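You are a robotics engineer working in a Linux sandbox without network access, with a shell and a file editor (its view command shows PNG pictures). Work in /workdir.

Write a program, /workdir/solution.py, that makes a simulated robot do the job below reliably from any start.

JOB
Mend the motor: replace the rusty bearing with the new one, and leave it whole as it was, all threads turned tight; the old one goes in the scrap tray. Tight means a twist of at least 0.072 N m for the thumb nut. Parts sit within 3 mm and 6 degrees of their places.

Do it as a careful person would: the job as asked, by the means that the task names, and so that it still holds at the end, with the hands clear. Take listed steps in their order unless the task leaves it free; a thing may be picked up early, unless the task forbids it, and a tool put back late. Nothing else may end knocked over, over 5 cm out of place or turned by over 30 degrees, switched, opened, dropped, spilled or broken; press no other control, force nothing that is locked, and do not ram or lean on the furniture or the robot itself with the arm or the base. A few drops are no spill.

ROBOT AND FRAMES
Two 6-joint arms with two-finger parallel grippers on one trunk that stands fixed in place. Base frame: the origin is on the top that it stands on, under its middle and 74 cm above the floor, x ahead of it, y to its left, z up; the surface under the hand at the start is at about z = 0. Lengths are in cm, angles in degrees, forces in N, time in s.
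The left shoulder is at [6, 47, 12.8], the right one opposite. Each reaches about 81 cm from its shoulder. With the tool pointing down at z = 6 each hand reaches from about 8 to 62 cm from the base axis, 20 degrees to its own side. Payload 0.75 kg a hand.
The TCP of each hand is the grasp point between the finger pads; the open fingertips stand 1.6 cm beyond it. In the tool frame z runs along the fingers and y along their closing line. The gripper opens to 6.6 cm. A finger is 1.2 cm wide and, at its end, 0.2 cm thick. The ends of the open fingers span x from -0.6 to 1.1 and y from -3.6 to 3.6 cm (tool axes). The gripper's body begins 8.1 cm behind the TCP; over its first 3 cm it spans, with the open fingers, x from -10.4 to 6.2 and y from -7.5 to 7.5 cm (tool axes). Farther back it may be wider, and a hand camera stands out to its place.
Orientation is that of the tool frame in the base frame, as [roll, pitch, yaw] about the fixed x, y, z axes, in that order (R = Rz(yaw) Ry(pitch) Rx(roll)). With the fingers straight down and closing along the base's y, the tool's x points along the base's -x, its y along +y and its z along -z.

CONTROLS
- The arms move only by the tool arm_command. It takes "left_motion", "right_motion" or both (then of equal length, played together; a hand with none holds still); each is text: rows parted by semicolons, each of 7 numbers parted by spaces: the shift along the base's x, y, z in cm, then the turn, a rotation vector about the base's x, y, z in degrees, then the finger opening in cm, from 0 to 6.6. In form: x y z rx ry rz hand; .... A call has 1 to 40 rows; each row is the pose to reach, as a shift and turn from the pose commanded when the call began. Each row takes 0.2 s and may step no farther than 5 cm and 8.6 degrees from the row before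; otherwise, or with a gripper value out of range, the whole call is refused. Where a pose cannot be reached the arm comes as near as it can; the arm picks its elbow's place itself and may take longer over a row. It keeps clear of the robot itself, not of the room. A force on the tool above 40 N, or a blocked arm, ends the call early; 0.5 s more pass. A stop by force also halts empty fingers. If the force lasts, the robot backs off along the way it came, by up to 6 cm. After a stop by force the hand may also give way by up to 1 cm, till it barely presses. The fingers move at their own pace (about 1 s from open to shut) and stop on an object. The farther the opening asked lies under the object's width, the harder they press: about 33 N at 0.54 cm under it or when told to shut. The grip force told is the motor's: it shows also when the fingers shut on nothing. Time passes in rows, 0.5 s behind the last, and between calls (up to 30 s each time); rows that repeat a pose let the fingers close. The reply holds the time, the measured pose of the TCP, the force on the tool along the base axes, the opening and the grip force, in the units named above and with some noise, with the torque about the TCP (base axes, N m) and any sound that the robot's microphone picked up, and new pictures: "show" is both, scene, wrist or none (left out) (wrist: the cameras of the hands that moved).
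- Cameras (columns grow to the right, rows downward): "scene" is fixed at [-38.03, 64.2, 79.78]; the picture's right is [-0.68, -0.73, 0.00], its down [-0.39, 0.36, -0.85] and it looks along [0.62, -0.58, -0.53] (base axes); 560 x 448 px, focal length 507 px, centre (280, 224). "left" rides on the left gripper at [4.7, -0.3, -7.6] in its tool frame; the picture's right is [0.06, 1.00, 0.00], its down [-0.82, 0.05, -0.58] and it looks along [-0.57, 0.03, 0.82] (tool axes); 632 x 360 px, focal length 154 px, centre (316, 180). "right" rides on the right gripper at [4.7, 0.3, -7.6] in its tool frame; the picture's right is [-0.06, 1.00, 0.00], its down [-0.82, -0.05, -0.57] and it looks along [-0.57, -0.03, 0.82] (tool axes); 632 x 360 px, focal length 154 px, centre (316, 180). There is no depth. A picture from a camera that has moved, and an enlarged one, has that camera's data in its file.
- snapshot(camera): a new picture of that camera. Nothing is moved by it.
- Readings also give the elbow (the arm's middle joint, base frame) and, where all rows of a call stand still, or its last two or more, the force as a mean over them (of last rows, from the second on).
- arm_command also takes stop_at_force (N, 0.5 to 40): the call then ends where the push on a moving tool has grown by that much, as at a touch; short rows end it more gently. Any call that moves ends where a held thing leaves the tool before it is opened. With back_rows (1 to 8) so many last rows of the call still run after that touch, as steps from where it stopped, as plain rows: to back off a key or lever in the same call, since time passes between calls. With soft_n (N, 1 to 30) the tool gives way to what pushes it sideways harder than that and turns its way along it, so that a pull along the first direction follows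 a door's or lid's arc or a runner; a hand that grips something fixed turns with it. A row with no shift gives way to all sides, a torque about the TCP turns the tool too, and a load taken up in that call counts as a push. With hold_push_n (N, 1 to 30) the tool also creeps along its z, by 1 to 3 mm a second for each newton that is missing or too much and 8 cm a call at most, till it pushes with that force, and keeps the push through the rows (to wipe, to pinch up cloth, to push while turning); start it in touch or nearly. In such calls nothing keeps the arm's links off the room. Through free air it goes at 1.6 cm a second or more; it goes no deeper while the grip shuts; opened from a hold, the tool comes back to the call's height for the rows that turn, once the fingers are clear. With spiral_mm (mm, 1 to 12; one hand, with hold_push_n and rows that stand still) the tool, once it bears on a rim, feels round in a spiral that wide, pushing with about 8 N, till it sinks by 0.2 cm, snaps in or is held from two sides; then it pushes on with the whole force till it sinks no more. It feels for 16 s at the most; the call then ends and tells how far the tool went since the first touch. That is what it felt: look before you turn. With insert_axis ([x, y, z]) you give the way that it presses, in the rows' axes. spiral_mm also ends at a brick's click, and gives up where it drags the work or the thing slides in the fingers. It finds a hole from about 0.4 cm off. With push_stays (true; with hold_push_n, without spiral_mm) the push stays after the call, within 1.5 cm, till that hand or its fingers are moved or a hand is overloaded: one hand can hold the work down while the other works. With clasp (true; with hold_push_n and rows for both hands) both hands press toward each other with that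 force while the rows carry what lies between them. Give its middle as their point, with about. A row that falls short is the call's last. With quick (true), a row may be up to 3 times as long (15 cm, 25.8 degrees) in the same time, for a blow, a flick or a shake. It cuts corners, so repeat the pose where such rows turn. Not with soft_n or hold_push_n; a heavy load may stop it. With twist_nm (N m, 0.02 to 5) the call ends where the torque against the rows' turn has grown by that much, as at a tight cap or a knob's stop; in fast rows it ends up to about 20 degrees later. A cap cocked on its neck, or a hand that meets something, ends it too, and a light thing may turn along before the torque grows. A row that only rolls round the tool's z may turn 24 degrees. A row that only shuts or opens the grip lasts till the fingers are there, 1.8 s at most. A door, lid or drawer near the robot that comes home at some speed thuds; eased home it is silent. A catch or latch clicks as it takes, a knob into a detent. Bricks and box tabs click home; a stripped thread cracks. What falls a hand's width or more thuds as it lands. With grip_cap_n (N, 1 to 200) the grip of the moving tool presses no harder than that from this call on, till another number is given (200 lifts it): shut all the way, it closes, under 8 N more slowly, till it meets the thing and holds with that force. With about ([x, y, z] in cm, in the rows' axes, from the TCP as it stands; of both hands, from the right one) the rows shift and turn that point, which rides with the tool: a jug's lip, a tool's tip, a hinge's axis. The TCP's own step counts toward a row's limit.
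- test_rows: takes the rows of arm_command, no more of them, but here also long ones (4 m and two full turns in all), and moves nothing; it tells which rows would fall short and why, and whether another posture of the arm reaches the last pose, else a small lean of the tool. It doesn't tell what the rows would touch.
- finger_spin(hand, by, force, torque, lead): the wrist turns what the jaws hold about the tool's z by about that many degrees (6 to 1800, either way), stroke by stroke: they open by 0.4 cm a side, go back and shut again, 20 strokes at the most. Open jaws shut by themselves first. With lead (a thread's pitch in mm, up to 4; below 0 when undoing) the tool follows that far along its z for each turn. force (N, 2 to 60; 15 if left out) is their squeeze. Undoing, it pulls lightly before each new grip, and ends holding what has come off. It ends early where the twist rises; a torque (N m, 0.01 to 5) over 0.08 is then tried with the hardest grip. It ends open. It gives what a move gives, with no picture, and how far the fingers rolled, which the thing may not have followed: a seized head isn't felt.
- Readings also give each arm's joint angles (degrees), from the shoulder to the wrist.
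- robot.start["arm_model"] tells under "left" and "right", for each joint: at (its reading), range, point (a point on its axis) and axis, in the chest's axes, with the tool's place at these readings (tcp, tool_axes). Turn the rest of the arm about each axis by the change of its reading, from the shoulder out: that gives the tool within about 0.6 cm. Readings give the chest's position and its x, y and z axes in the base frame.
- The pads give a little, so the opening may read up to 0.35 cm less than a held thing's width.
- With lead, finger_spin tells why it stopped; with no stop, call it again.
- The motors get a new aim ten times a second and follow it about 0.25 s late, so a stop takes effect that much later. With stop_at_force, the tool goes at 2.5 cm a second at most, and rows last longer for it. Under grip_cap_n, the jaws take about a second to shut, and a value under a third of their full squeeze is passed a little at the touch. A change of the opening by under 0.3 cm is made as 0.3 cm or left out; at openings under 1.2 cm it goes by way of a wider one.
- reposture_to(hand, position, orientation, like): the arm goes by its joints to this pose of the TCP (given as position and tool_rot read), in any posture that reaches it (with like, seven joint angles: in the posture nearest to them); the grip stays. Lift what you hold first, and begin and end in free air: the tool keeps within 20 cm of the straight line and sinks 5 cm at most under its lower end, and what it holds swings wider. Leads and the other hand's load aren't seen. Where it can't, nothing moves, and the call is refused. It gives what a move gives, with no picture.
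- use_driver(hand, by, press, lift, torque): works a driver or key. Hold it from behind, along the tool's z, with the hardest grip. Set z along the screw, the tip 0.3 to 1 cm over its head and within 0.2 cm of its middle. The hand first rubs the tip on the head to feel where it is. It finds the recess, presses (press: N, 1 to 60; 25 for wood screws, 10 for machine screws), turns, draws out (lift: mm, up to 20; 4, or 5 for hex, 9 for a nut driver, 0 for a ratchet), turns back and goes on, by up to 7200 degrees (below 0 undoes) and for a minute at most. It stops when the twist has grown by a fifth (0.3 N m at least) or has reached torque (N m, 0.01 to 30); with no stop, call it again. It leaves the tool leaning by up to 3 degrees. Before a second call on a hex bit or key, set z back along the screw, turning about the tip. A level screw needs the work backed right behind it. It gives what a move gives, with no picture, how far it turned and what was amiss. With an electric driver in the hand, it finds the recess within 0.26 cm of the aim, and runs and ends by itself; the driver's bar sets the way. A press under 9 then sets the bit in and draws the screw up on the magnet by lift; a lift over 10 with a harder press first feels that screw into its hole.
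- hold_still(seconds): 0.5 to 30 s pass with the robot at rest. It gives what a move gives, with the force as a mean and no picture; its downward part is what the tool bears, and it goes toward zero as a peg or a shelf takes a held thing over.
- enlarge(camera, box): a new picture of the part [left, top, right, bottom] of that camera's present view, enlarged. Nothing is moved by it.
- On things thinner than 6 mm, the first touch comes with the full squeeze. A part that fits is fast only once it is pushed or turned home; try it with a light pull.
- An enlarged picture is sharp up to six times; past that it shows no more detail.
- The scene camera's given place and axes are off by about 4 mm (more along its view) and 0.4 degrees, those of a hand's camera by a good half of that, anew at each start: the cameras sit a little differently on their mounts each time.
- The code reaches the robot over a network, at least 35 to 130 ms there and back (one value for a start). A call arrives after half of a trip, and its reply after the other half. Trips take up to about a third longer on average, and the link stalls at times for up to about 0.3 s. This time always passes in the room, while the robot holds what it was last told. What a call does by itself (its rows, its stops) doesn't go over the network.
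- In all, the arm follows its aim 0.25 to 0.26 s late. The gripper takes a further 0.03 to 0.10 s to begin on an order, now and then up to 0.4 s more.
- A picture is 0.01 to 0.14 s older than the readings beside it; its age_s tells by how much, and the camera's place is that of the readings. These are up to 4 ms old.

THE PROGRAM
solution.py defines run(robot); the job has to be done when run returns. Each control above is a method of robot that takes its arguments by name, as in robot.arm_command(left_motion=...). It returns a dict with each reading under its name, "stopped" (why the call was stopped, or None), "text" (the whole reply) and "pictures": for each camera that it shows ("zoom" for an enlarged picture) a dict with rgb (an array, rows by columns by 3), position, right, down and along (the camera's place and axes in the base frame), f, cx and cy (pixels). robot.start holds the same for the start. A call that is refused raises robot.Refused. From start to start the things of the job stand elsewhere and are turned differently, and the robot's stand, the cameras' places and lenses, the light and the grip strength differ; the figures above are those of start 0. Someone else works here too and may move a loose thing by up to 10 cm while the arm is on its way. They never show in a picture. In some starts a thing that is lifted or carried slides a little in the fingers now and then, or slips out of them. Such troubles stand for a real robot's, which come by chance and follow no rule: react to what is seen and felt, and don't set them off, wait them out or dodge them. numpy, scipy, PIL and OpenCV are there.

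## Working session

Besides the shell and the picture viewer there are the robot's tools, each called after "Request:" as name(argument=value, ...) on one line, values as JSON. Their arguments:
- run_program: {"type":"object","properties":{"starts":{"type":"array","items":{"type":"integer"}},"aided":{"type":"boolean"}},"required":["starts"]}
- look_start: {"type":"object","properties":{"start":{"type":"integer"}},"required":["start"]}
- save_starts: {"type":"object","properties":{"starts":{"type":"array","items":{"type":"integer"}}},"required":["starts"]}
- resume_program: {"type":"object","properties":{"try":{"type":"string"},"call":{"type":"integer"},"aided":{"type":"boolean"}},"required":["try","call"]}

Start 0 reads:
time: 0.0
left_position: [30.03, 46.97, 32.54]
left_tool_rot: [179.9, -0.5, -179.9]
left_contact_force: [0.0, 0.4, -0.3]
left_wrist_torque: [0.0, 0.05, 0.0]
left_width: 6.59
left_grasp_force: 0.1
left_joint angles: [0.1, -19.2, 0.0, 90.9, -0.1, 108.8, 0.1]
left_elbow: [1.71, 46.98, 43.1]
right_position: [27.57, -22.34, 32.57]
right_tool_rot: [-179.5, -0.3, 180.0]
right_contact_force: [-0.3, -0.8, 0.3]
right_wrist_torque: [-0.03, 0.02, 0.0]
right_width: 6.59
right_grasp_force: 0.0
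right_joint angles: [48.8, -2.7, 0.0, 74.3, 0.0, 109.1, 48.7]
right_elbow: [9.01, -43.59, 43.1]
chest position: [-0.0, 0.01, 12.8]
chest axes: [[1.0, 0.0, 0.0], [0.0, 1.0, 0.0], [0.0, 0.0, 1.0]]
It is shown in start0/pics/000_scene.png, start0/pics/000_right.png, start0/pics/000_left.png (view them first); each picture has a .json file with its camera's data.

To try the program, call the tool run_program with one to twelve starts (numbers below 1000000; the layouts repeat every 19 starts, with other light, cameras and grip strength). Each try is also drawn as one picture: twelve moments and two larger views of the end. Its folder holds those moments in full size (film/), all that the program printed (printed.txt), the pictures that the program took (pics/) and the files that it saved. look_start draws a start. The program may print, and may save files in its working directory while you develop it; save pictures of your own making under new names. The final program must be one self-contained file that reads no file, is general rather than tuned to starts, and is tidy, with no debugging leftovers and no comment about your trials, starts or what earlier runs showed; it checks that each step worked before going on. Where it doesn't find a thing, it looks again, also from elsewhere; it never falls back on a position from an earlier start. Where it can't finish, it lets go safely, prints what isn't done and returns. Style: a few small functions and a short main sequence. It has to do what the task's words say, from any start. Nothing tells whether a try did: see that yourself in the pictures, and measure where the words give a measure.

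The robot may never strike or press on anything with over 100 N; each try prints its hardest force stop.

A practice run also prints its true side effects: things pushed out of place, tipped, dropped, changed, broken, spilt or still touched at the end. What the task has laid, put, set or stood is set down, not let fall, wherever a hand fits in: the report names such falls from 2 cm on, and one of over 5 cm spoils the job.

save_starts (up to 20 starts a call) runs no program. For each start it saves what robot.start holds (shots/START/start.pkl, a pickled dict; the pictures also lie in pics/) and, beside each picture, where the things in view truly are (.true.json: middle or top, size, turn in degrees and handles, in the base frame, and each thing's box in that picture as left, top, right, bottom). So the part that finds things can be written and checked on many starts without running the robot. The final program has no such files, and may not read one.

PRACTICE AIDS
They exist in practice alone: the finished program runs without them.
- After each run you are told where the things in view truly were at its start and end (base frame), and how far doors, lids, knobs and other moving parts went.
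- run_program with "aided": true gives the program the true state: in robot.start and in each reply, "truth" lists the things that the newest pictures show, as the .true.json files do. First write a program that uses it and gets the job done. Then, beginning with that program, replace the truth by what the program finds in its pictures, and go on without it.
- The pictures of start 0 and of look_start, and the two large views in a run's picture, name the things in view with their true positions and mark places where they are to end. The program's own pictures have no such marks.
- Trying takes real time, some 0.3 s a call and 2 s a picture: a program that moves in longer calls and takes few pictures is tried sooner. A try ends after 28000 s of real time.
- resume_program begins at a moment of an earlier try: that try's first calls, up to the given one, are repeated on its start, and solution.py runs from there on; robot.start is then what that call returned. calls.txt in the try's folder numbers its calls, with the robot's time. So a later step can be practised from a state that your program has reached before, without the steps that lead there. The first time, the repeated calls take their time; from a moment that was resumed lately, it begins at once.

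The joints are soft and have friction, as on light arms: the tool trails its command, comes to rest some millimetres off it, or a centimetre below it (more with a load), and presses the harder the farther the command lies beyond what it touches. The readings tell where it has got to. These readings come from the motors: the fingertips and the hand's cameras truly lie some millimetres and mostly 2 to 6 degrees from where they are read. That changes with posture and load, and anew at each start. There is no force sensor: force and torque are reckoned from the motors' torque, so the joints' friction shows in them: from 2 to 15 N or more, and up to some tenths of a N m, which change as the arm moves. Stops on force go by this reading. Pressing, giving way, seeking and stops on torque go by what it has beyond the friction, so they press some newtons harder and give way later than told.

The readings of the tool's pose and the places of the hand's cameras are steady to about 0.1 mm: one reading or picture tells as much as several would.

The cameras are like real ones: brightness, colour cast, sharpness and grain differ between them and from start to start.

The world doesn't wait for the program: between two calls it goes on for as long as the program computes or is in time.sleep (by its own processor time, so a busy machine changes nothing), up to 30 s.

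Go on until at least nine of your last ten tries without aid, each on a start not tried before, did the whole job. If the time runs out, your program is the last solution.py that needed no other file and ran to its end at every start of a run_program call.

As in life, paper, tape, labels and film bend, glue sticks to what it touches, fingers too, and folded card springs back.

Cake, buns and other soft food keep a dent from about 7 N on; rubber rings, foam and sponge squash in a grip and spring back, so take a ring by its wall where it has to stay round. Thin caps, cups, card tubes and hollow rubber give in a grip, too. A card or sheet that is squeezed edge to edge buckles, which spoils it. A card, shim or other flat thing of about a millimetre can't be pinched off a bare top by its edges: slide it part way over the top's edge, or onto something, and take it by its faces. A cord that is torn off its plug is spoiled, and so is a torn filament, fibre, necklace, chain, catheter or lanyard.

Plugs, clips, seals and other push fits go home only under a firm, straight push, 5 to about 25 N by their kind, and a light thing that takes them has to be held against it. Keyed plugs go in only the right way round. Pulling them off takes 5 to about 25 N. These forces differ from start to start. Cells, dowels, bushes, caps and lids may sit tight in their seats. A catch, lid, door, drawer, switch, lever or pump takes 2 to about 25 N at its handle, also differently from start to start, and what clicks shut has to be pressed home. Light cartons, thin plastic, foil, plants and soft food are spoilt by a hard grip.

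```bash
cd /workdir; ls -laR . | head -50; cat start0/pics/*.json; nproc; free -g; python3 -V; pip list 2>/dev/null | head -60
```

```text
.:
total 16
drwxr-xr-x  4 agent agent 4096 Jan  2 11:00 .
drwxr-xr-x 22 root  root  4096 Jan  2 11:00 ..
drwxr-xr-x  2 agent agent 4096 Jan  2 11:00 pics
drwxr-xr-x  3 agent agent 4096 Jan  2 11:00 start0

./pics:
total 8
drwxr-xr-x 2 agent agent 4096 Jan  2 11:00 .
drwxr-xr-x 4 agent agent 4096 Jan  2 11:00 ..

./start0:
total 12
drwxr-xr-x 3 agent agent 4096 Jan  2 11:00 .
drwxr-xr-x 4 agent agent 4096 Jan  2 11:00 ..
drwxr-xr-x 2 agent agent 4096 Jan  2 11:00 pics

./start0/pics:
total 1012
drwxr-xr-x 2 agent agent   4096 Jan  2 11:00 .
drwxr-xr-x 3 agent agent   4096 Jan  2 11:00 ..
-rw-r--r-- 1 agent agent    194 Jan  1  1970 000_left.json
-rw-r--r-- 1 agent agent 302456 Jan  1  1970 000_left.png
-rw-r--r-- 1 agent agent    196 Jan  1  1970 000_right.json
-rw-r--r-- 1 agent agent 290617 Jan  1  1970 000_right.png
-rw-r--r-- 1 agent agent    195 Jan  1  1970 000_scene.json
-rw-r--r-- 1 agent agent 419275 Jan  1  1970 000_scene.png
{"position": [25.36, 46.48, 40.2], "right": [-0.0601, 0.9982, 0.0015], "down": [0.8214, 0.0486, 0.5682], "along": [0.5672, 0.0354, -0.8228], "f": 154.1, "cx": 316.0, "cy": 180.0, "age_s": 0.026}{"position": [22.83, -22.04, 40.19], "right": [0.0595, 0.9982, -0.0092], "down": [0.82, -0.0437, 0.5706], "along": [0.5692, -0.0416, -0.8211], "f": 154.1, "cx": 316.0, "cy": 180.0, "age_s": 0.014}{"position": [-38.03, 64.2, 79.78], "right": [-0.6836, -0.7299, 0.0], "down": [-0.3867, 0.3622, -0.8481], "along": [0.619, -0.5798, -0.5298], "f": 507.0, "cx": 280.0, "cy": 224.0, "age_s": 0.039}2
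               total        used        free      shared  buff/cache   available
Mem:               3           0           3           0           0           3
Swap:              0           0           0
Python 3.13.15
```

View /workdir/start0/pics/000_scene.png

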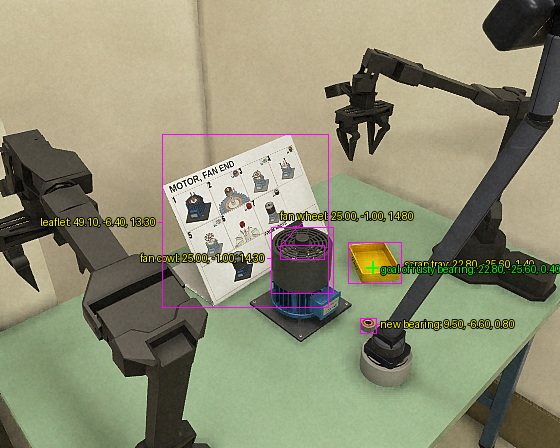

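View /workdir/start0/pics/000_right.png

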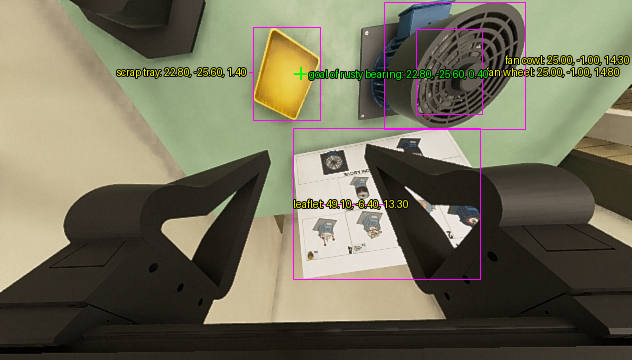

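View /workdir/start0/pics/000_left.png

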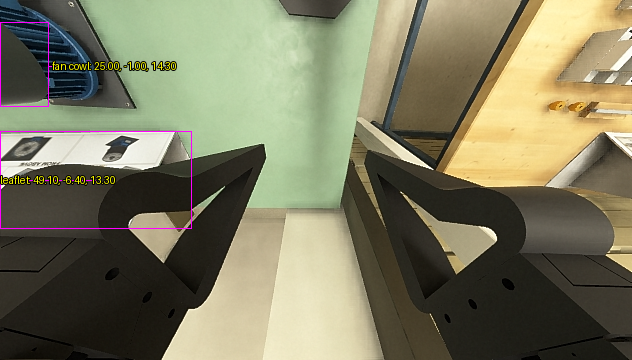

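Request:
save_starts(starts=[0,1,2,3,4,5,6,7,8,9,10,11,12,13,14,15,16,17,18])

```text
shots/0: start.pkl, pics/000_scene.true.json, pics/000_right.true.json, pics/000_left.true.json
shots/1: start.pkl, pics/000_scene.true.json, pics/000_right.true.json, pics/000_left.true.json
shots/2: start.pkl, pics/000_scene.true.json, pics/000_right.true.json, pics/000_left.true.json
shots/3: start.pkl, pics/000_scene.true.json, pics/000_right.true.json, pics/000_left.true.json
shots/4: start.pkl, pics/000_scene.true.json, pics/000_right.true.json, pics/000_left.true.json
shots/5: start.pkl, pics/000_scene.true.json, pics/000_right.true.json, pics/000_left.true.json
shots/6: start.pkl, pics/000_scene.true.json, pics/000_right.true.json, pics/000_left.true.json
shots/7: start.pkl, pics/000_scene.true.json, pics/000_right.true.json, pics/000_left.true.json
shots/8: start.pkl, pics/000_scene.true.json, pics/000_right.true.json, pics/000_left.true.json
shots/9: start.pkl, pics/000_scene.true.json, pics/000_right.true.json, pics/000_left.true.json
shots/10: start.pkl, pics/000_scene.true.json, pics/000_right.true.json, pics/000_left.true.json
shots/11: start.pkl, pics/000_scene.true.json, pics/000_right.true.json, pics/000_left.true.json
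shots/12: start.pkl, pics/000_scene.true.json, pics/000_right.true.json, pics/000_left.true.json
shots/13: start.pkl, pics/000_scene.true.json, pics/000_right.true.json, pics/000_left.true.json
shots/14: start.pkl, pics/000_scene.true.json, pics/000_right.true.json, pics/000_left.true.json
shots/15: start.pkl, pics/000_scene.true.json, pics/000_right.true.json, pics/000_left.true.json
shots/16: start.pkl, pics/000_scene.true.json, pics/000_right.true.json, pics/000_left.true.json
shots/17: start.pkl, pics/000_scene.true.json, pics/000_right.true.json, pics/000_left.true.json
shots/18: start.pkl, pics/000_scene.true.json, pics/000_right.true.json, pics/000_left.true.json
```

```bash
cd /workdir; cat > solution.py <<'E'
def run(robot):
    print(robot.start.keys())
    print(robot.start['text'])
    print(robot.start['arm_model'])
    print(robot.start.get('truth'))
    for box in ([160,130,330,310],[165,150,255,230],[235,135,325,215],[180,205,270,285],[240,190,330,270],[245,220,345,345],[345,305,395,345]):
        r=robot.enlarge(camera='scene',box=box)
        print(r['text'])
    r=robot.enlarge(camera='right',box=[290,125,485,280])
    r=robot.enlarge(camera='right',box=[350,0,530,135])
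E
```

```text
(no output)
```

Request:
run_program(starts=[0], aided=true)

```text
start 0: the program ran to its end; ended at 1 s after 9 calls; force stops 0; side effects: none; picture: runs/002_start0/film.png
truly, at the start (base frame, cm): new bearing middle [9.5, -6.6, 0.8], turned -85.0 degrees; fan wheel middle [25.0, -1.0, 14.8], turned -90.0 degrees; fan cowl middle [25.0, -1.0, 14.3], turned -90.0 degrees; scrap tray top [22.8, -25.6, 0.4], turned 146.0 degrees; scrap tray middle [22.8, -25.6, 1.4], turned 146.0 degrees; leaflet middle [49.1, -6.4, 13.3], turned -87.0 degrees
truly, at the end (base frame, cm): new bearing middle [9.5, -6.6, 0.8], turned -85.0 degrees; fan wheel middle [25.0, -1.0, 14.8], turned -90.0 degrees; thumb nut middle [30.4, -1.0, 12.5], turned -90.0 degrees; thumb nut middle [22.3, 3.7, 12.5], turned -90.0 degrees; fan cowl middle [25.0, -1.0, 14.3], turned -90.0 degrees; scrap tray top [22.8, -25.6, 0.4], turned 146.0 degrees; scrap tray middle [22.8, -25.6, 1.4], turned 146.0 degrees; leaflet middle [49.1, -6.4, 13.3], turned -87.0 degrees
 0.0], [0.0, 1.0, 0.0], [0.0, 0.0, 1.0]]
{'left': {'at': [0.14, -19.25, 0.01, 90.92, -0.09, 108.84, 0.12], 'range': [[-175.0, 175.0], [-104.0, 70.0], [0.0, 0.0], [2.0, 178.0], [-175.0, 175.0], [-105.0, 126.0], [-175.0, 175.0]], 'point': [[6.0, 47.0, -4.8], [6.0, 47.0, 0.0], [6.0, 47.0, 0.0], [1.73, 47.01, 30.29], [20.72, 46.96, 36.58], [30.21, 46.94, 39.72], [30.12, 46.96, 29.25]], 'axis': [[0.0, 0.0, -1.0], [0.0025, 1.0, 0.0], [0.0, 0.0, 0.0], [0.0025, 1.0, 0.0], [-0.9493, 0.0023, -0.3145], [0.0019, 1.0, 0.0015], [0.0089, -0.0015, 1.0]], 'slides': [False, False, False, False, False, False, False], 'tcp': [30.04, 46.97, 19.75], 'tool_axes': [[-1.0, -0.001, 0.0081], [-0.0009, 1.0, 0.0016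], [-0.0081, 0.0015, -1.0]]}, 'right': {'at': [48.84, -2.74, 0.0, 74.28, -0.03, 109.05, 48.74], 'range': [[-175.0, 175.0], [-104.0, 70.0], [0.0, 0.0], [2.0, 178.0], [-175.0, 175.0], [-105.0, 126.0], [-175.0, 175.0]], 'point': [[6.0, -47.0, -4.8], [6.0, -47.0, 0.0], [6.0, -47.0, 0.0], [8.97, -43.6, 30.25], [21.46, -29.32, 36.59], [27.7, -22.18, 39.76], [27.63, -22.26, 29.28]], 'axis': [[0.0, 0.0, 1.0], [-0.7529, 0.6582, 0.0], [0.0, 0.0, 0.0], [-0.7529, 0.6582, 0.0], [0.6243, 0.7141, 0.3167], [-0.7528, 0.6583, -0.0005], [-0.0064, -0.0081, -0.9999]], 'slides': [False, False, False, False, False, False, False], 'tcp': [27.58, -22.34, 19.78], 'tool_axes': [[-1.0, -0.0007, 0.0056], [-0.0008, 1.0, -0.0081], [-0.0056, -0.0081, -1.0]]}}
[{'name': 'new bearing', 'centre': [9.5, -6.6, 0.8], 'size': [3.2, 3.2, 1.6], 'yaw': -85.0, 'tilt': 0, 'foot_top_z': [0.0, 1.6]}, {'name': 'fan wheel', 'centre': [25.0, -1.0, 14.8], 'size': [10.4, 10.4, 2.2], 'yaw': -90.0, 'tilt': 0, 'foot_top_z': [13.7, 15.9]}, {'name': 'fan cowl', 'centre': [25.0, -1.0, 14.3], 'size': [13.3, 13.3, 10.1], 'yaw': -90.0, 'tilt': 0, 'foot_top_z': [9.2, 19.3]}, {'name': 'scrap tray', 'top': [22.8, -25.6, 0.4], 'size': [11.8, 8.8], 'yaw': 146.0}, {'name': 'scrap tray', 'centre': [22.8, -25.6, 1.4], 'size': [13.0, 10.0, 2.8], 'yaw': 146.0, 'tilt': 0, 'foot_top_z': [0.0, 2.8]}, {'name': 'leaflet', 'centre': [49.1, -6.4, 13.3], 'size': [42.0, 19.3, 26.5], 'yaw': -87.0, 'tilt': 0, 'foot_top_z': [0.0, 26.5]}]
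2.49 times; it has an f, cx and cy of its own
5.60 times; it has an f, cx and cy of its own
5.60 times; it has an f, cx and cy of its own
5.60 times; it has an f, cx and cy of its own
5.60 times; it has an f, cx and cy of its own
3.58 times; it has an f, cx and cy of its own
11.20 times; it has an f, cx and cy of its own
```

```bash
cd /workdir; ls -R runs | head -60; cat runs/002_start0/printed.txt | head -30; cat runs/002_start0/calls.txt; ls -R shots/0; cat shots/0/pics/*true.json
```

```text
runs:
002_start0

runs/002_start0:
calls.txt
film
film.png
pics
printed.txt
solution.py

runs/002_start0/film:
00_0s.png
01_0s.png
02_0s.png
03_0s.png
04_0s.png
05_0s.png
06_1s.png
07_1s.png
08_1s.png
09_1s.png
10_1s.png
11_1s.png

runs/002_start0/pics:
000_left.json
000_left.png
000_right.json
000_right.png
000_scene.json
000_scene.png
001_zoom.json
001_zoom.png
002_zoom.json
002_zoom.png
003_zoom.json
003_zoom.png
004_zoom.json
004_zoom.png
005_zoom.json
005_zoom.png
006_zoom.json
006_zoom.png
007_zoom.json
007_zoom.png
008_zoom.json
008_zoom.png
009_zoom.json
009_zoom.png
dict_keys(['stopped', 'text', 'time', 'left_position', 'left_tool_rot', 'left_contact_force', 'left_wrist_torque', 'left_width', 'left_grasp_force', 'left_joint angles', 'left_elbow', 'right_position', 'right_tool_rot', 'right_contact_force', 'right_wrist_torque', 'right_width', 'right_grasp_force', 'right_joint angles', 'right_elbow', 'chest position', 'chest axes', 'truth', 'pictures', 'arm_model'])
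time: 0.0
left_position: [30.03, 46.97, 32.54]
left_tool_rot: [179.9, -0.5, -179.9]
left_contact_force: [0.0, 0.4, -0.3]
left_wrist_torque: [0.0, 0.05, 0.0]
left_width: 6.59
left_grasp_force: 0.1
left_joint angles: [0.1, -19.2, 0.0, 90.9, -0.1, 108.8, 0.1]
left_elbow: [1.71, 46.98, 43.1]
right_position: [27.57, -22.34, 32.57]
right_tool_rot: [-179.5, -0.3, 180.0]
right_contact_force: [-0.3, -0.8, 0.3]
right_wrist_torque: [-0.03, 0.02, 0.0]
right_width: 6.59
right_grasp_force: 0.0
right_joint angles: [48.8, -2.7, 0.0, 74.3, 0.0, 109.1, 48.7]
right_elbow: [9.01, -43.59, 43.1]
chest position: [-0.0, 0.01, 12.8]
chest axes: [[1.0, 0.0, 0.0], [0.0, 1.0, 0.0], [0.0, 0.0, 1.0]]
{'left': {'at': [0.14, -19.25, 0.01, 90.92, -0.09, 108.84, 0.12], 'range': [[-175.0, 175.0], [-104.0, 70.0], [0.0, 0.0], [2.0, 178.0], [-175.0, 175.0], [-105.0, 126.0], [-175.0, 175.0]], 'point': [[6.0, 47.0, -4.8], [6.0, 47.0, 0.0], [6.0, 47.0, 0.0], [1.73, 47.01, 30.29], [20.72, 46.96, 36.58], [30.21, 46.94, 39.72], [30.12, 46.96, 29.25]], 'axis': [[0.0, 0.0, -1.0], [0.0025, 1.0, 0.0], [0.0, 0.0, 0.0], [0.0025, 1.0, 0.0], [-0.9493, 0.0023, -0.3145], [0.0019, 1.0, 0.0015], [0.0089, -0.0015, 1.0]], 'slides': [False, False, False, False, False, False, False], 'tcp': [30.04, 46.97, 19.75], 'tool_axes': [[-1.0, -0.001, 0.0081], [-0.0009, 1.0, 0.0016], [-0.0081, 0.0015, -1.0]]}, 'right': {'at': [48.84, -2.74, 0.0, 74.28, -0.03, 109.05, 48.74], 'range': [[-175.0, 175.0], [-104.0, 70.0], [0.0, 0.0], [2.0, 178.0], [-175.0, 175.0], [-105.0, 126.0], [-175.0, 175.0]], 'point': [[6.0, -47.0, -4.8], [6.0, -47.0, 0.0], [6.0, -47.0, 0.0], [8.97, -43.6, 30.25], [21.46, -29.32, 36.59], [27.7, -22.18, 39.76], [27.63, -22.26, 29.28]], 'axis': [[0.0, 0.0, 1.0], [-0.7529, 0.6582, 0.0], [0.0, 0.0, 0.0], [-0.7529, 0.6582, 0.0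], [0.6243, 0.7141, 0.3167], [-0.7528, 0.6583, -0.0005], [-0.0064, -0.0081, -0.9999]], 'slides': [False, False, False, False, False, False, False], 'tcp': [27.58, -22.34, 19.78], 'tool_axes': [[-1.0, -0.0007, 0.0056], [-0.0008, 1.0, -0.0081], [-0.0056, -0.0081, -1.0]]}}
[{'name': 'new bearing', 'centre': [9.5, -6.6, 0.8], 'size': [3.2, 3.2, 1.6], 'yaw': -85.0, 'tilt': 0, 'foot_top_z': [0.0, 1.6]}, {'name': 'fan wheel', 'centre': [25.0, -1.0, 14.8], 'size': [10.4, 10.4, 2.2], 'yaw': -90.0, 'tilt': 0, 'foot_top_z': [13.7, 15.9]}, {'name': 'fan cowl', 'centre': [25.0, -1.0, 14.3], 'size': [13.3, 13.3, 10.1], 'yaw': -90.0, 'tilt': 0, 'foot_top_z': [9.2, 19.3]}, {'name': 'scrap tray', 'top': [22.8, -25.6, 0.4], 'size': [11.8, 8.8], 'yaw': 146.0}, {'name': 'scrap tray', 'centre': [22.8, -25.6, 1.4], 'size': [13.0, 10.0, 2.8], 'yaw': 146.0, 'tilt': 0, 'foot_top_z': [0.0, 2.8]}, {'name': 'leaflet', 'centre': [49.1, -6.4, 13.3], 'size': [42.0, 19.3, 26.5], 'yaw': -87.0, 'tilt': 0, 'foot_top_z': [0.0, 26.5]}]
2.49 times; it has an f, cx and cy of its own
5.60 times; it has an f, cx and cy of its own
5.60 times; it has an f, cx and cy of its own
5.60 times; it has an f, cx and cy of its own
5.60 times; it has an f, cx and cy of its own
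3.58 times; it has an f, cx and cy of its own
11.20 times; it has an f, cx and cy of its own
1 0.1 s enlarge
2 0.1 s enlarge
3 0.2 s enlarge
4 0.2 s enlarge
5 0.3 s enlarge
6 0.4 s enlarge
7 0.4 s enlarge
8 0.5 s enlarge
9 0.6 s enlarge
shots/0:
pics
start.pkl

shots/0/pics:
000_left.json
000_left.png
000_left.true.json
000_right.json
000_right.png
000_right.true.json
000_scene.json
000_scene.png
000_scene.true.json
{"time_s": 0.0, "things": [{"name": "new bearing", "centre": [9.5, -6.6, 0.8], "size": [3.2, 3.2, 1.6], "yaw": -85.0, "tilt": 0, "foot_top_z": [0.0, 1.6]}, {"name": "fan wheel", "centre": [25.0, -1.0, 14.8], "size": [10.4, 10.4, 2.2], "yaw": -90.0, "tilt": 0, "foot_top_z": [13.7, 15.9]}, {"name": "fan cowl", "centre": [25.0, -1.0, 14.3], "size": [13.3, 13.3, 10.1], "yaw": -90.0, "tilt": 0, "foot_top_z": [9.2, 19.3], "box": [0, 22, 48, 106]}, {"name": "scrap tray", "top": [22.8, -25.6, 0.4], "size": [11.8, 8.8], "yaw": 146.0}, {"name": "scrap tray", "centre": [22.8, -25.6, 1.4], "size": [13.0, 10.0, 2.8], "yaw": 146.0, "tilt": 0, "foot_top_z": [0.0, 2.8]}, {"name": "leaflet", "centre": [49.1, -6.4, 13.3], "size": [42.0, 19.3, 26.5], "yaw": -87.0, "tilt": 0, "foot_top_z": [0.0, 26.5], "box": [0, 131, 191, 228]}]}{"time_s": 0.0, "things": [{"name": "new bearing", "centre": [9.5, -6.6, 0.8], "size": [3.2, 3.2, 1.6], "yaw": -85.0, "tilt": 0, "foot_top_z": [0.0, 1.6]}, {"name": "fan wheel", "centre": [25.0, -1.0, 14.8], "size": [10.4, 10.4, 2.2], "yaw": -90.0, "tilt": 0, "foot_top_z": [13.7, 15.9], "box": [416, 29, 482, 114]}, {"name": "fan cowl", "centre": [25.0, -1.0, 14.3], "size": [13.3, 13.3, 10.1], "yaw": -90.0, "tilt": 0, "foot_top_z": [9.2, 19.3], "box": [384, 2, 525, 129]}, {"name": "scrap tray", "top": [22.8, -25.6, 0.4], "size": [11.8, 8.8], "yaw": 146.0},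 {"name": "scrap tray", "centre": [22.8, -25.6, 1.4], "size": [13.0, 10.0, 2.8], "yaw": 146.0, "tilt": 0, "foot_top_z": [0.0, 2.8], "box": [253, 27, 320, 120]}, {"name": "leaflet", "centre": [49.1, -6.4, 13.3], "size": [42.0, 19.3, 26.5], "yaw": -87.0, "tilt": 0, "foot_top_z": [0.0, 26.5], "box": [293, 128, 480, 279]}]}{"time_s": 0.0, "things": [{"name": "new bearing", "centre": [9.5, -6.6, 0.8], "size": [3.2, 3.2, 1.6], "yaw": -85.0, "tilt": 0, "foot_top_z": [0.0, 1.6], "box": [360, 318, 376, 333]}, {"name": "fan wheel", "centre": [25.0, -1.0, 14.8], "size": [10.4, 10.4, 2.2], "yaw": -90.0, "tilt": 0, "foot_top_z": [13.7, 15.9], "box": [280, 245, 324, 259]}, {"name": "fan cowl", "centre": [25.0, -1.0, 14.3], "size": [13.3, 13.3, 10.1], "yaw": -90.0, "tilt": 0, "foot_top_z": [9.2, 19.3], "box": [271, 227, 333, 293]}, {"name": "scrap tray", "top": [22.8, -25.6, 0.4], "size": [11.8, 8.8], "yaw": 146.0}, {"name": "scrap tray", "centre": [22.8, -25.6, 1.4], "size": [13.0, 10.0, 2.8], "yaw": 146.0, "tilt": 0, "foot_top_z": [0.0, 2.8], "box": [348, 242, 401, 283]}, {"name": "leaflet", "centre": [49.1, -6.4, 13.3], "size": [42.0, 19.3, 26.5], "yaw": -87.0, "tilt": 0, "foot_top_z": [0.0, 26.5], "box": [162, 134, 328, 307]}]}
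```

View /workdir/runs/002_start0/pics/001_zoom.png

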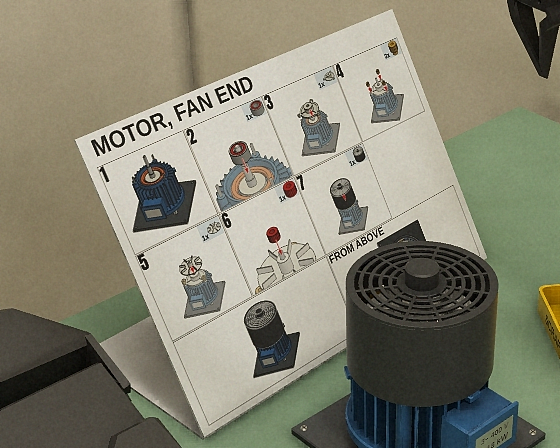

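View /workdir/runs/002_start0/pics/002_zoom.png

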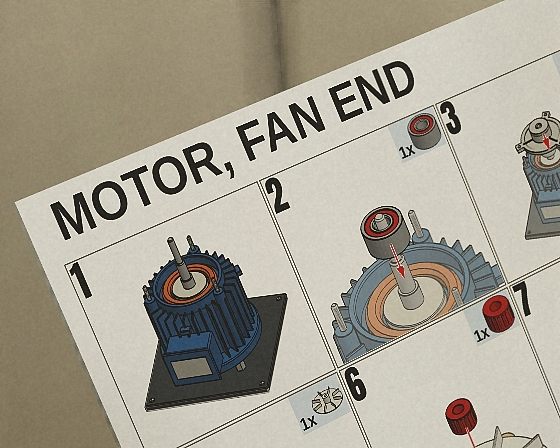

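View /workdir/runs/002_start0/pics/003_zoom.png

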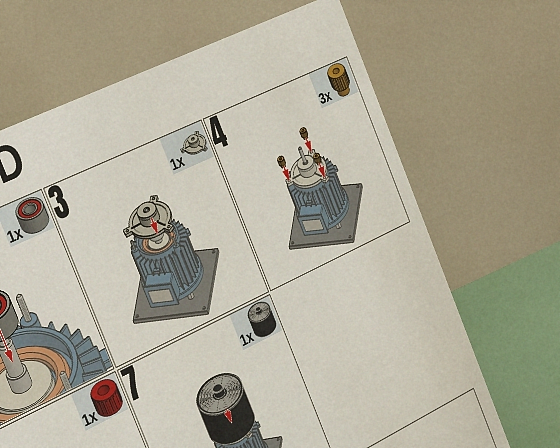

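View /workdir/runs/002_start0/pics/004_zoom.png

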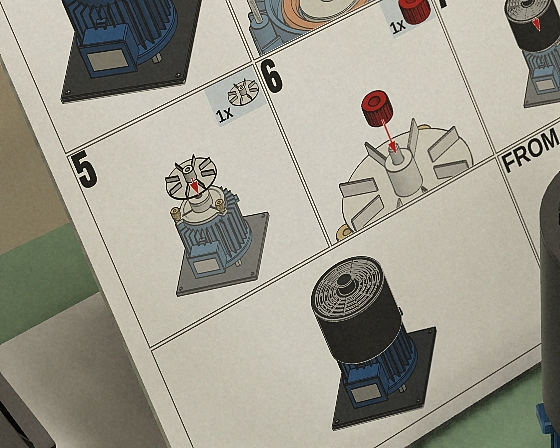

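View /workdir/runs/002_start0/pics/006_zoom.png

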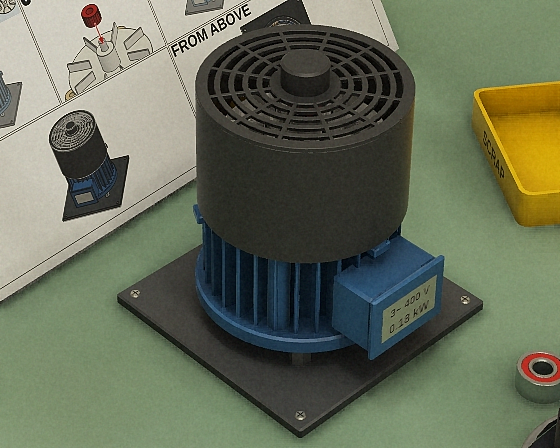

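View /workdir/runs/002_start0/film.png

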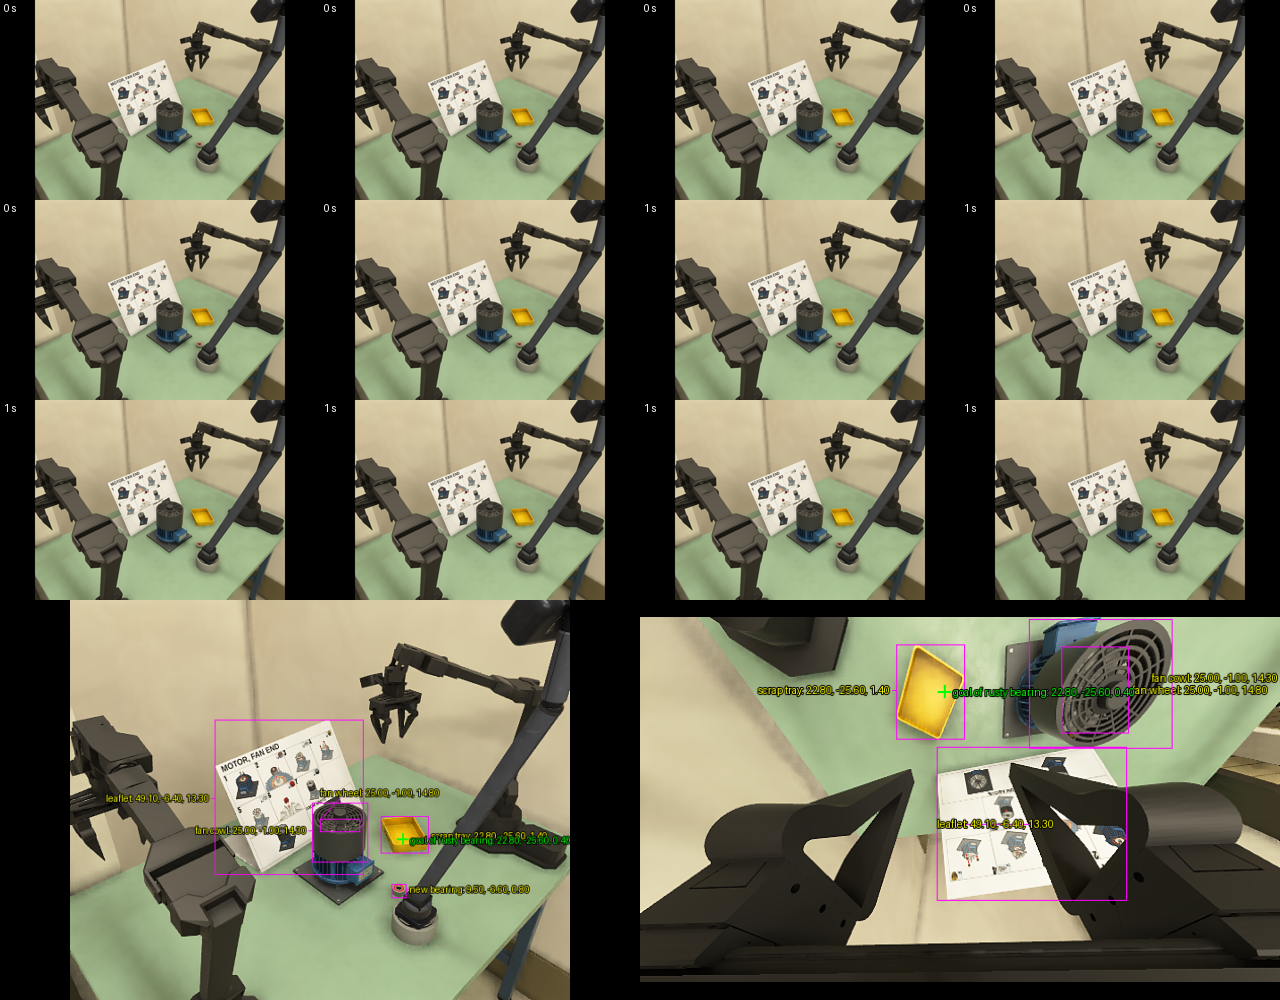

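```bash
cd /workdir; cat > /tmp/a.py <<'E'
import pickle, json, numpy as np
from PIL import Image
ims=[]
for s in range(19):
    d=pickle.load(open(f'shots/{s}/start.pkl','rb'))
    t=json.load(open(f'shots/{s}/pics/000_scene.true.json'))['things']
    print(s, d['left_position'], d['right_position'], d['chest position'], np.round(d['pictures']['scene']['position'],1), d['pictures']['scene']['f'], d['pictures']['right']['f'], d['pictures']['left']['f'],d['pictures']['scene']['rgb'].shape,d['pictures']['right']['rgb'].shape)
    for x in t:
        if 'centre' in x: print('    ',x['name'],x['centre'],x['size'],x['yaw'], x.get('box'))
    ims.append(d['pictures']['scene']['rgb'])
for k in range(0,19,6):
    sub=ims[k:k+6]
    while len(sub)<6: sub.append(np.zeros_like(ims[0]))
    Image.fromarray(np.vstack([np.hstack(sub[:3]),np.hstack(sub[3:])])).save(f'/tmp/m{k//6}.png')
E
python3 /tmp/a.py; python3 -c "
import numpy,scipy,cv2,PIL;print(numpy.__version__,scipy.__version__,cv2.__version__,PIL.__version__)
import importlib
for m in ['matplotlib','torch','sklearn','mujoco','numba']:
    try: importlib.import_module(m);print(m,'ok')
    except Exception as e: print(m,'no')"
```

```text
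0 [30.03, 46.97, 32.54] [27.57, -22.34, 32.57] [-0.0, 0.01, 12.8] [-38.   64.2  79.8] 507.0 154.1 154.1 (448, 560, 3) (360, 632, 3)
     new bearing [9.5, -6.6, 0.8] [3.2, 3.2, 1.6] -85.0 [360, 318, 376, 333]
     fan wheel [25.0, -1.0, 14.8] [10.4, 10.4, 2.2] -90.0 [280, 245, 324, 259]
     fan cowl [25.0, -1.0, 14.3] [13.3, 13.3, 10.1] -90.0 [271, 227, 333, 293]
     scrap tray [22.8, -25.6, 1.4] [13.0, 10.0, 2.8] 146.0 [348, 242, 401, 283]
     leaflet [49.1, -6.4, 13.3] [42.0, 19.3, 26.5] -87.0 [162, 134, 328, 307]
1 [27.81, 8.5, 32.51] [30.76, -17.65, 32.47] [-0.0, -0.0, 12.8] [ -8.   -2.  105.2] 615.4 154.1 154.1 (448, 560, 3) (360, 632, 3)
     new bearing [26.3, -12.2, 0.8] [3.2, 3.2, 1.6] -168.0 [338, 231, 357, 251]
     fan wheel [30.0, 4.0, 14.8] [10.4, 10.4, 2.2] -90.0 [224, 160, 288, 215]
     thumb nut [27.3, -0.7, 12.5] [1.7, 1.7, 1.8] -90.0 None
     fan cowl [30.0, 4.0, 14.3] [13.3, 13.3, 10.1] -90.0 [212, 141, 298, 237]
     scrap tray [37.4, -21.8, 1.4] [13.0, 10.0, 2.8] -65.0 [359, 150, 446, 223]
     leaflet [53.3, 12.6, 13.3] [42.0, 19.3, 26.5] -88.0 [81, 0, 343, 150]
2 [28.03, 7.74, 32.53] [25.56, -13.77, 32.54] [-0.01, 0.01, 12.79] [-42.9  62.9  37.7] 540.0 154.1 154.1 (448, 560, 3) (360, 632, 3)
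     new bearing [4.1, -19.2, 0.8] [3.2, 3.2, 1.6] 98.0 [352, 346, 370, 361]
     fan wheel [25.0, 4.0, 14.8] [10.4, 10.4, 2.2] -90.0 None
     thumb nut [22.3, 8.7, 12.5] [1.7, 1.7, 1.8] -90.0 None
     fan cowl [25.0, 4.0, 14.3] [13.3, 13.3, 10.1] -90.0 [142, 257, 224, 330]
     scrap tray [31.2, -19.5, 1.4] [13.0, 10.0, 2.8] 88.0 [222, 303, 287, 339]
     leaflet [50.7, 0.4, 13.3] [42.0, 19.3, 26.5] -96.0 [3, 196, 204, 376]
3 [27.97, 8.01, 32.44] [25.4, -14.1, 32.59] [0.01, -0.01, 12.82] [-45.9  92.  135.3] 615.4 154.1 154.1 (448, 560, 3) (360, 632, 3)
     new bearing [24.8, -10.1, 0.8] [3.2, 3.2, 1.6] -172.0 [307, 263, 318, 274]
     fan wheel [30.0, 4.0, 14.8] [10.4, 10.4, 2.2] -90.0 [259, 245, 287, 263]
     thumb nut [27.3, 8.7, 12.5] [1.7, 1.7, 1.8] -90.0 None
     thumb nut [27.3, -0.7, 12.5] [1.7, 1.7, 1.8] -90.0 None
     fan cowl [30.0, 4.0, 14.3] [13.3, 13.3, 10.1] -90.0 [245, 230, 293, 286]
     scrap tray [36.6, -18.0, 1.4] [13.0, 10.0, 2.8] 171.0 [273, 215, 323, 256]
     leaflet [56.2, 11.5, 13.3] [42.0, 19.3, 26.5] -92.0 [99, 152, 245, 321]
4 [27.7, 8.71, 32.52] [29.76, -19.35, 32.53] [0.01, 0.0, 12.8] [ -7.9 -39.7 136.1] 615.4 154.1 154.1 (448, 560, 3) (360, 632, 3)
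     new bearing [10.6, -2.0, 0.8] [3.2, 3.2, 1.6] -22.0 [230, 268, 244, 283]
     fan wheel [30.0, -1.0, 14.8] [10.4, 10.4, 2.2] -90.0 [276, 179, 323, 219]
     fan cowl [30.0, -1.0, 14.3] [13.3, 13.3, 10.1] -90.0 [269, 165, 331, 236]
     scrap tray [29.6, -19.4, 1.4] [13.0, 10.0, 2.8] -111.0 [320, 246, 372, 313]
     leaflet [56.8, -8.4, 13.3] [42.0, 19.3, 26.5] -86.0 [312, 49, 520, 263]
5 [27.39, 9.79, 32.47] [25.51, -13.92, 32.48] [-0.0, 0.02, 12.8] [ -3.4  -6.4 109.8] 566.1 154.1 154.1 (448, 560, 3) (360, 632, 3)
     new bearing [20.4, -3.3, 0.8] [3.2, 3.2, 1.6] 157.0 [281, 261, 298, 278]
     fan wheel [35.0, 4.0, 14.8] [10.4, 10.4, 2.2] -90.0 [239, 144, 295, 192]
     fan cowl [35.0, 4.0, 14.3] [13.3, 13.3, 10.1] -90.0 [229, 127, 304, 212]
     scrap tray [28.6, -24.4, 1.4] [13.0, 10.0, 2.8] -117.0 [361, 211, 444, 289]
     leaflet [60.8, 12.3, 13.3] [42.0, 19.3, 26.5] -94.0 [149, 0, 374, 142]
6 [30.06, 47.01, 32.51] [30.67, -17.81, 32.51] [0.0, 0.0, 12.8] [ -2.8   1.2 109.8] 564.3 154.1 154.1 (448, 560, 3) (360, 632, 3)
     new bearing [44.2, -11.0, 0.8] [3.2, 3.2, 1.6] -172.0 [396, 186, 413, 203]
     fan wheel [35.0, -1.0, 14.8] [10.4, 10.4, 2.2] -90.0 [325, 173, 382, 224]
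     fan cowl [35.0, -1.0, 14.3] [13.3, 13.3, 10.1] -90.0 [315, 157, 394, 241]
     scrap tray [33.0, -25.4, 1.4] [13.0, 10.0, 2.8] 60.0 [421, 224, 506, 305]
     leaflet [61.5, 0.2, 13.3] [42.0, 19.3, 26.5] -89.0 [267, 0, 521, 169]
7 [25.57, 13.86, 32.6] [28.09, -7.62, 32.44] [0.02, 0.01, 12.8] [-19.2  42.7  84.5] 615.4 154.1 154.1 (448, 560, 3) (360, 632, 3)
     new bearing [22.4, 17.4, 0.8] [3.2, 3.2, 1.6] -71.0 [177, 341, 199, 364]
     fan wheel [20.0, 4.0, 14.8] [10.4, 10.4, 2.2] -90.0 [222, 231, 293, 273]
     thumb nut [25.4, 4.0, 12.5] [1.7, 1.7, 1.8] -90.0 None
     thumb nut [17.3, 8.7, 12.5] [1.7, 1.7, 1.8] -90.0 None
     fan cowl [20.0, 4.0, 14.3] [13.3, 13.3, 10.1] -90.0 [209, 205, 304, 312]
     scrap tray [25.9, -15.0, 1.4] [13.0, 10.0, 2.8] 114.0 [281, 185, 343, 257]
     leaflet [46.6, 7.2, 13.3] [42.0, 19.3, 26.5] -90.0 [0, 46, 258, 336]
8 [30.07, 46.98, 34.51] [28.84, -20.69, 34.83] [-0.0, 0.0, 12.79] [-13.   56.4  96.2] 573.4 154.1 154.1 (448, 560, 3) (360, 632, 3)
     new bearing [26.4, -14.2, 0.8] [3.2, 3.2, 1.6] 32.0 [349, 255, 364, 271]
     fan wheel [30.0, 4.0, 14.8] [10.4, 10.4, 2.2] -90.0 [262, 246, 318, 279]
     fan cowl [30.0, 4.0, 14.3] [13.3, 13.3, 10.1] -90.0 [253, 226, 327, 311]
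     scrap tray [33.1, -34.3, 1.4] [13.0, 10.0, 2.8] -74.0 [354, 172, 410, 225]
     leaflet [54.9, -1.4, 13.3] [42.0, 19.3, 26.5] -92.0 [101, 88, 312, 316]
9 [27.56, 9.24, 32.51] [26.33, -12.33, 32.49] [0.01, -0.01, 12.81] [-55.7  80.1  71.4] 615.4 154.1 154.1 (448, 560, 3) (360, 632, 3)
     new bearing [38.1, -12.7, 0.8] [3.2, 3.2, 1.6] 127.0 [290, 255, 295, 266]
     fan wheel [30.0, 4.0, 14.8] [10.4, 10.4, 2.2] -90.0 None
     thumb nut [27.3, -0.7, 12.5] [1.7, 1.7, 1.8] -90.0 None
     fan cowl [30.0, 4.0, 14.3] [13.3, 13.3, 10.1] -90.0 [226, 215, 290, 280]
     leaflet [50.9, 13.8, 13.3] [42.0, 19.3, 26.5] -87.0 [52, 159, 243, 337]
     scrap tray [35.7, -26.6, 1.4] [13.0, 10.0, 2.8] -107.0 [303, 227, 365, 262]
10 [30.01, 47.05, 32.59] [28.21, -21.47, 32.52] [-0.01, 0.03, 12.79] [ -9.5   7.4 105.1] 526.6 154.1 154.1 (448, 560, 3) (360, 632, 3)
     new bearing [26.0, -15.6, 0.8] [3.2, 3.2, 1.6] 176.0 [392, 233, 409, 250]
     fan wheel [30.0, -1.0, 14.8] [10.4, 10.4, 2.2] -90.0 [312, 168, 367, 215]
     fan cowl [30.0, -1.0, 14.3] [13.3, 13.3, 10.1] -90.0 [304, 152, 378, 234]
     scrap tray [15.6, -12.7, 1.4] [13.0, 10.0, 2.8] -96.0 [350, 257, 422, 319]
     leaflet [54.4, 4.2, 13.3] [42.0, 19.3, 26.5] -84.0 [215, 15, 440, 154]
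11 [27.32, 9.91, 32.49] [26.07, -12.7, 32.42] [-0.0, -0.01, 12.8] [-33.1  30.7  90.7] 540.2 154.1 154.1 (448, 560, 3) (360, 632, 3)
     new bearing [23.8, -13.4, 0.8] [3.2, 3.2, 1.6] -116.0 [240, 239, 255, 255]
     fan wheel [25.0, 4.0, 14.8] [10.4, 10.4, 2.2] -90.0 [139, 227, 196, 263]
     thumb nut [22.3, 8.7, 12.5] [1.7, 1.7, 1.8] -90.0 None
     thumb nut [22.3, -0.7, 12.5] [1.7, 1.7, 1.8] -90.0 None
     fan cowl [25.0, 4.0, 14.3] [13.3, 13.3, 10.1] -90.0 [127, 209, 208, 295]
     leaflet [48.5, 3.0, 13.3] [42.0, 19.3, 26.5] -84.0 [0, 73, 217, 311]
     scrap tray [-0.2, -16.7, 1.4] [13.0, 10.0, 2.8] 13.0 [309, 278, 383, 343]
12 [30.02, 46.94, 32.57] [30.08, -18.77, 32.6] [-0.02, 0.0, 12.8] [ -2.    2.9 111. ] 438.1 154.1 154.1 (448, 560, 3) (360, 632, 3)
     new bearing [39.6, -17.8, 0.8] [3.2, 3.2, 1.6] 56.0 [358, 157, 371, 170]
     fan wheel [35.0, -1.0, 14.8] [10.4, 10.4, 2.2] -90.0 [281, 140, 325, 179]
     fan cowl [35.0, -1.0, 14.3] [13.3, 13.3, 10.1] -90.0 [274, 127, 333, 193]
     scrap tray [15.9, -10.9, 1.4] [13.0, 10.0, 2.8] 104.0 [309, 226, 368, 275]
     leaflet [58.5, 3.2, 13.3] [42.0, 19.3, 26.5] -88.0 [193, 15, 383, 129]
13 [27.16, 10.32, 32.51] [26.2, -12.56, 32.49] [0.0, 0.01, 12.8] [  7.8  -5.7 108. ] 495.2 154.1 154.1 (448, 560, 3) (360, 632, 3)
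     new bearing [17.5, -2.3, 0.8] [3.2, 3.2, 1.6] 57.0 [271, 261, 286, 276]
     fan wheel [35.0, 4.0, 14.8] [10.4, 10.4, 2.2] -90.0 [256, 143, 303, 192]
     fan cowl [35.0, 4.0, 14.3] [13.3, 13.3, 10.1] -90.0 [242, 129, 311, 206]
     scrap tray [39.5, -14.5, 1.4] [13.0, 10.0, 2.8] 36.0 [333, 158, 371, 226]
     leaflet [62.2, 6.3, 13.3] [42.0, 19.3, 26.5] -88.0 [206, 0, 431, 134]
14 [26.62, 11.63, 32.45] [30.53, -18.14, 32.62] [-0.01, -0.02, 12.81] [-40.8  53.4  37.1] 577.1 154.1 154.1 (448, 560, 3) (360, 632, 3)
     new bearing [31.7, -12.0, 0.8] [3.2, 3.2, 1.6] 36.0 [270, 341, 289, 356]
     fan wheel [30.0, 4.0, 14.8] [10.4, 10.4, 2.2] -90.0 None
     thumb nut [35.4, 4.0, 12.5] [1.7, 1.7, 1.8] -90.0 None
     thumb nut [27.3, -0.7, 12.5] [1.7, 1.7, 1.8] -90.0 None
     fan cowl [30.0, 4.0, 14.3] [13.3, 13.3, 10.1] -90.0 [165, 258, 253, 338]
     scrap tray [21.3, -20.6, 1.4] [13.0, 10.0, 2.8] -82.0 [313, 326, 380, 374]
     leaflet [53.8, 7.3, 13.3] [42.0, 19.3, 26.5] -89.0 [0, 193, 218, 397]
15 [30.04, 46.97, 32.56] [28.78, -20.65, 32.53] [-0.01, -0.01, 12.78] [-16.   12.4 107.4] 575.8 154.1 154.1 (448, 560, 3) (360, 632, 3)
     new bearing [42.6, -17.3, 0.8] [3.2, 3.2, 1.6] -76.0 [418, 186, 430, 203]
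     fan wheel [35.0, -6.0, 14.8] [10.4, 10.4, 2.2] -90.0 [352, 170, 409, 216]
     thumb nut [32.3, -1.3, 12.5] [1.7, 1.7, 1.8] -90.0 None
     fan cowl [35.0, -6.0, 14.3] [13.3, 13.3, 10.1] -90.0 [342, 155, 421, 239]
     scrap tray [13.5, -9.1, 1.4] [13.0, 10.0, 2.8] -15.0 [360, 288, 427, 369]
     leaflet [59.4, -4.8, 13.3] [42.0, 19.3, 26.5] -97.0 [260, 14, 490, 176]
16 [27.17, 10.29, 32.55] [27.76, -8.6, 32.51] [0.0, 0.01, 12.79] [  2.   15.2 104.2] 615.4 154.1 154.1 (448, 560, 3) (360, 632, 3)
     new bearing [36.1, -9.1, 0.8] [3.2, 3.2, 1.6] -20.0 [258, 151, 276, 170]
     fan wheel [30.0, 4.0, 14.8] [10.4, 10.4, 2.2] -90.0 [189, 175, 256, 237]
     thumb nut [27.3, -0.7, 12.5] [1.7, 1.7, 1.8] -90.0 None
     fan cowl [30.0, 4.0, 14.3] [13.3, 13.3, 10.1] -90.0 [181, 158, 266, 255]
     scrap tray [15.0, -10.0, 1.4] [13.0, 10.0, 2.8] 16.0 [300, 202, 393, 291]
     leaflet [52.2, 6.7, 13.3] [42.0, 19.3, 26.5] -92.0 [0, 0, 257, 254]
17 [30.04, 47.0, 32.5] [25.64, -13.55, 32.46] [-0.0, 0.01, 12.8] [-22.7  52.4  98.9] 615.4 154.1 154.1 (448, 560, 3) (360, 632, 3)
     new bearing [27.0, -14.9, 0.8] [3.2, 3.2, 1.6] 36.0 [299, 235, 314, 251]
     fan wheel [25.0, 4.0, 14.8] [10.4, 10.4, 2.2] -90.0 [221, 242, 280, 276]
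     fan cowl [25.0, 4.0, 14.3] [13.3, 13.3, 10.1] -90.0 [211, 221, 289, 309]
     leaflet [44.6, 9.0, 13.3] [42.0, 19.3, 26.5] -89.0 [20, 106, 262, 370]
     scrap tray [35.1, -33.5, 1.4] [13.0, 10.0, 2.8] -60.0 [303, 152, 354, 203]
18 [25.76, 13.42, 32.54] [26.34, -12.08, 32.52] [0.01, 0.0, 12.79] [15.3 78.8 41.1] 563.2 154.1 154.1 (448, 560, 3) (360, 632, 3)
     new bearing [22.5, 16.2, 0.8] [3.2, 3.2, 1.6] 100.0 [261, 342, 286, 365]
     fan wheel [30.0, 4.0, 14.8] [10.4, 10.4, 2.2] -90.0 None
     fan cowl [30.0, 4.0, 14.3] [13.3, 13.3, 10.1] -90.0 [185, 185, 280, 273]
     scrap tray [28.7, -33.4, 1.4] [13.0, 10.0, 2.8] -79.0 [279, 204, 299, 237]
     leaflet [54.8, 7.8, 13.3] [42.0, 19.3, 26.5] -94.0 [0, 111, 176, 409]
2.3.5 1.16.1 4.12.0 12.3.0
matplotlib no
torch no
sklearn no
mujoco ok
numba no
```

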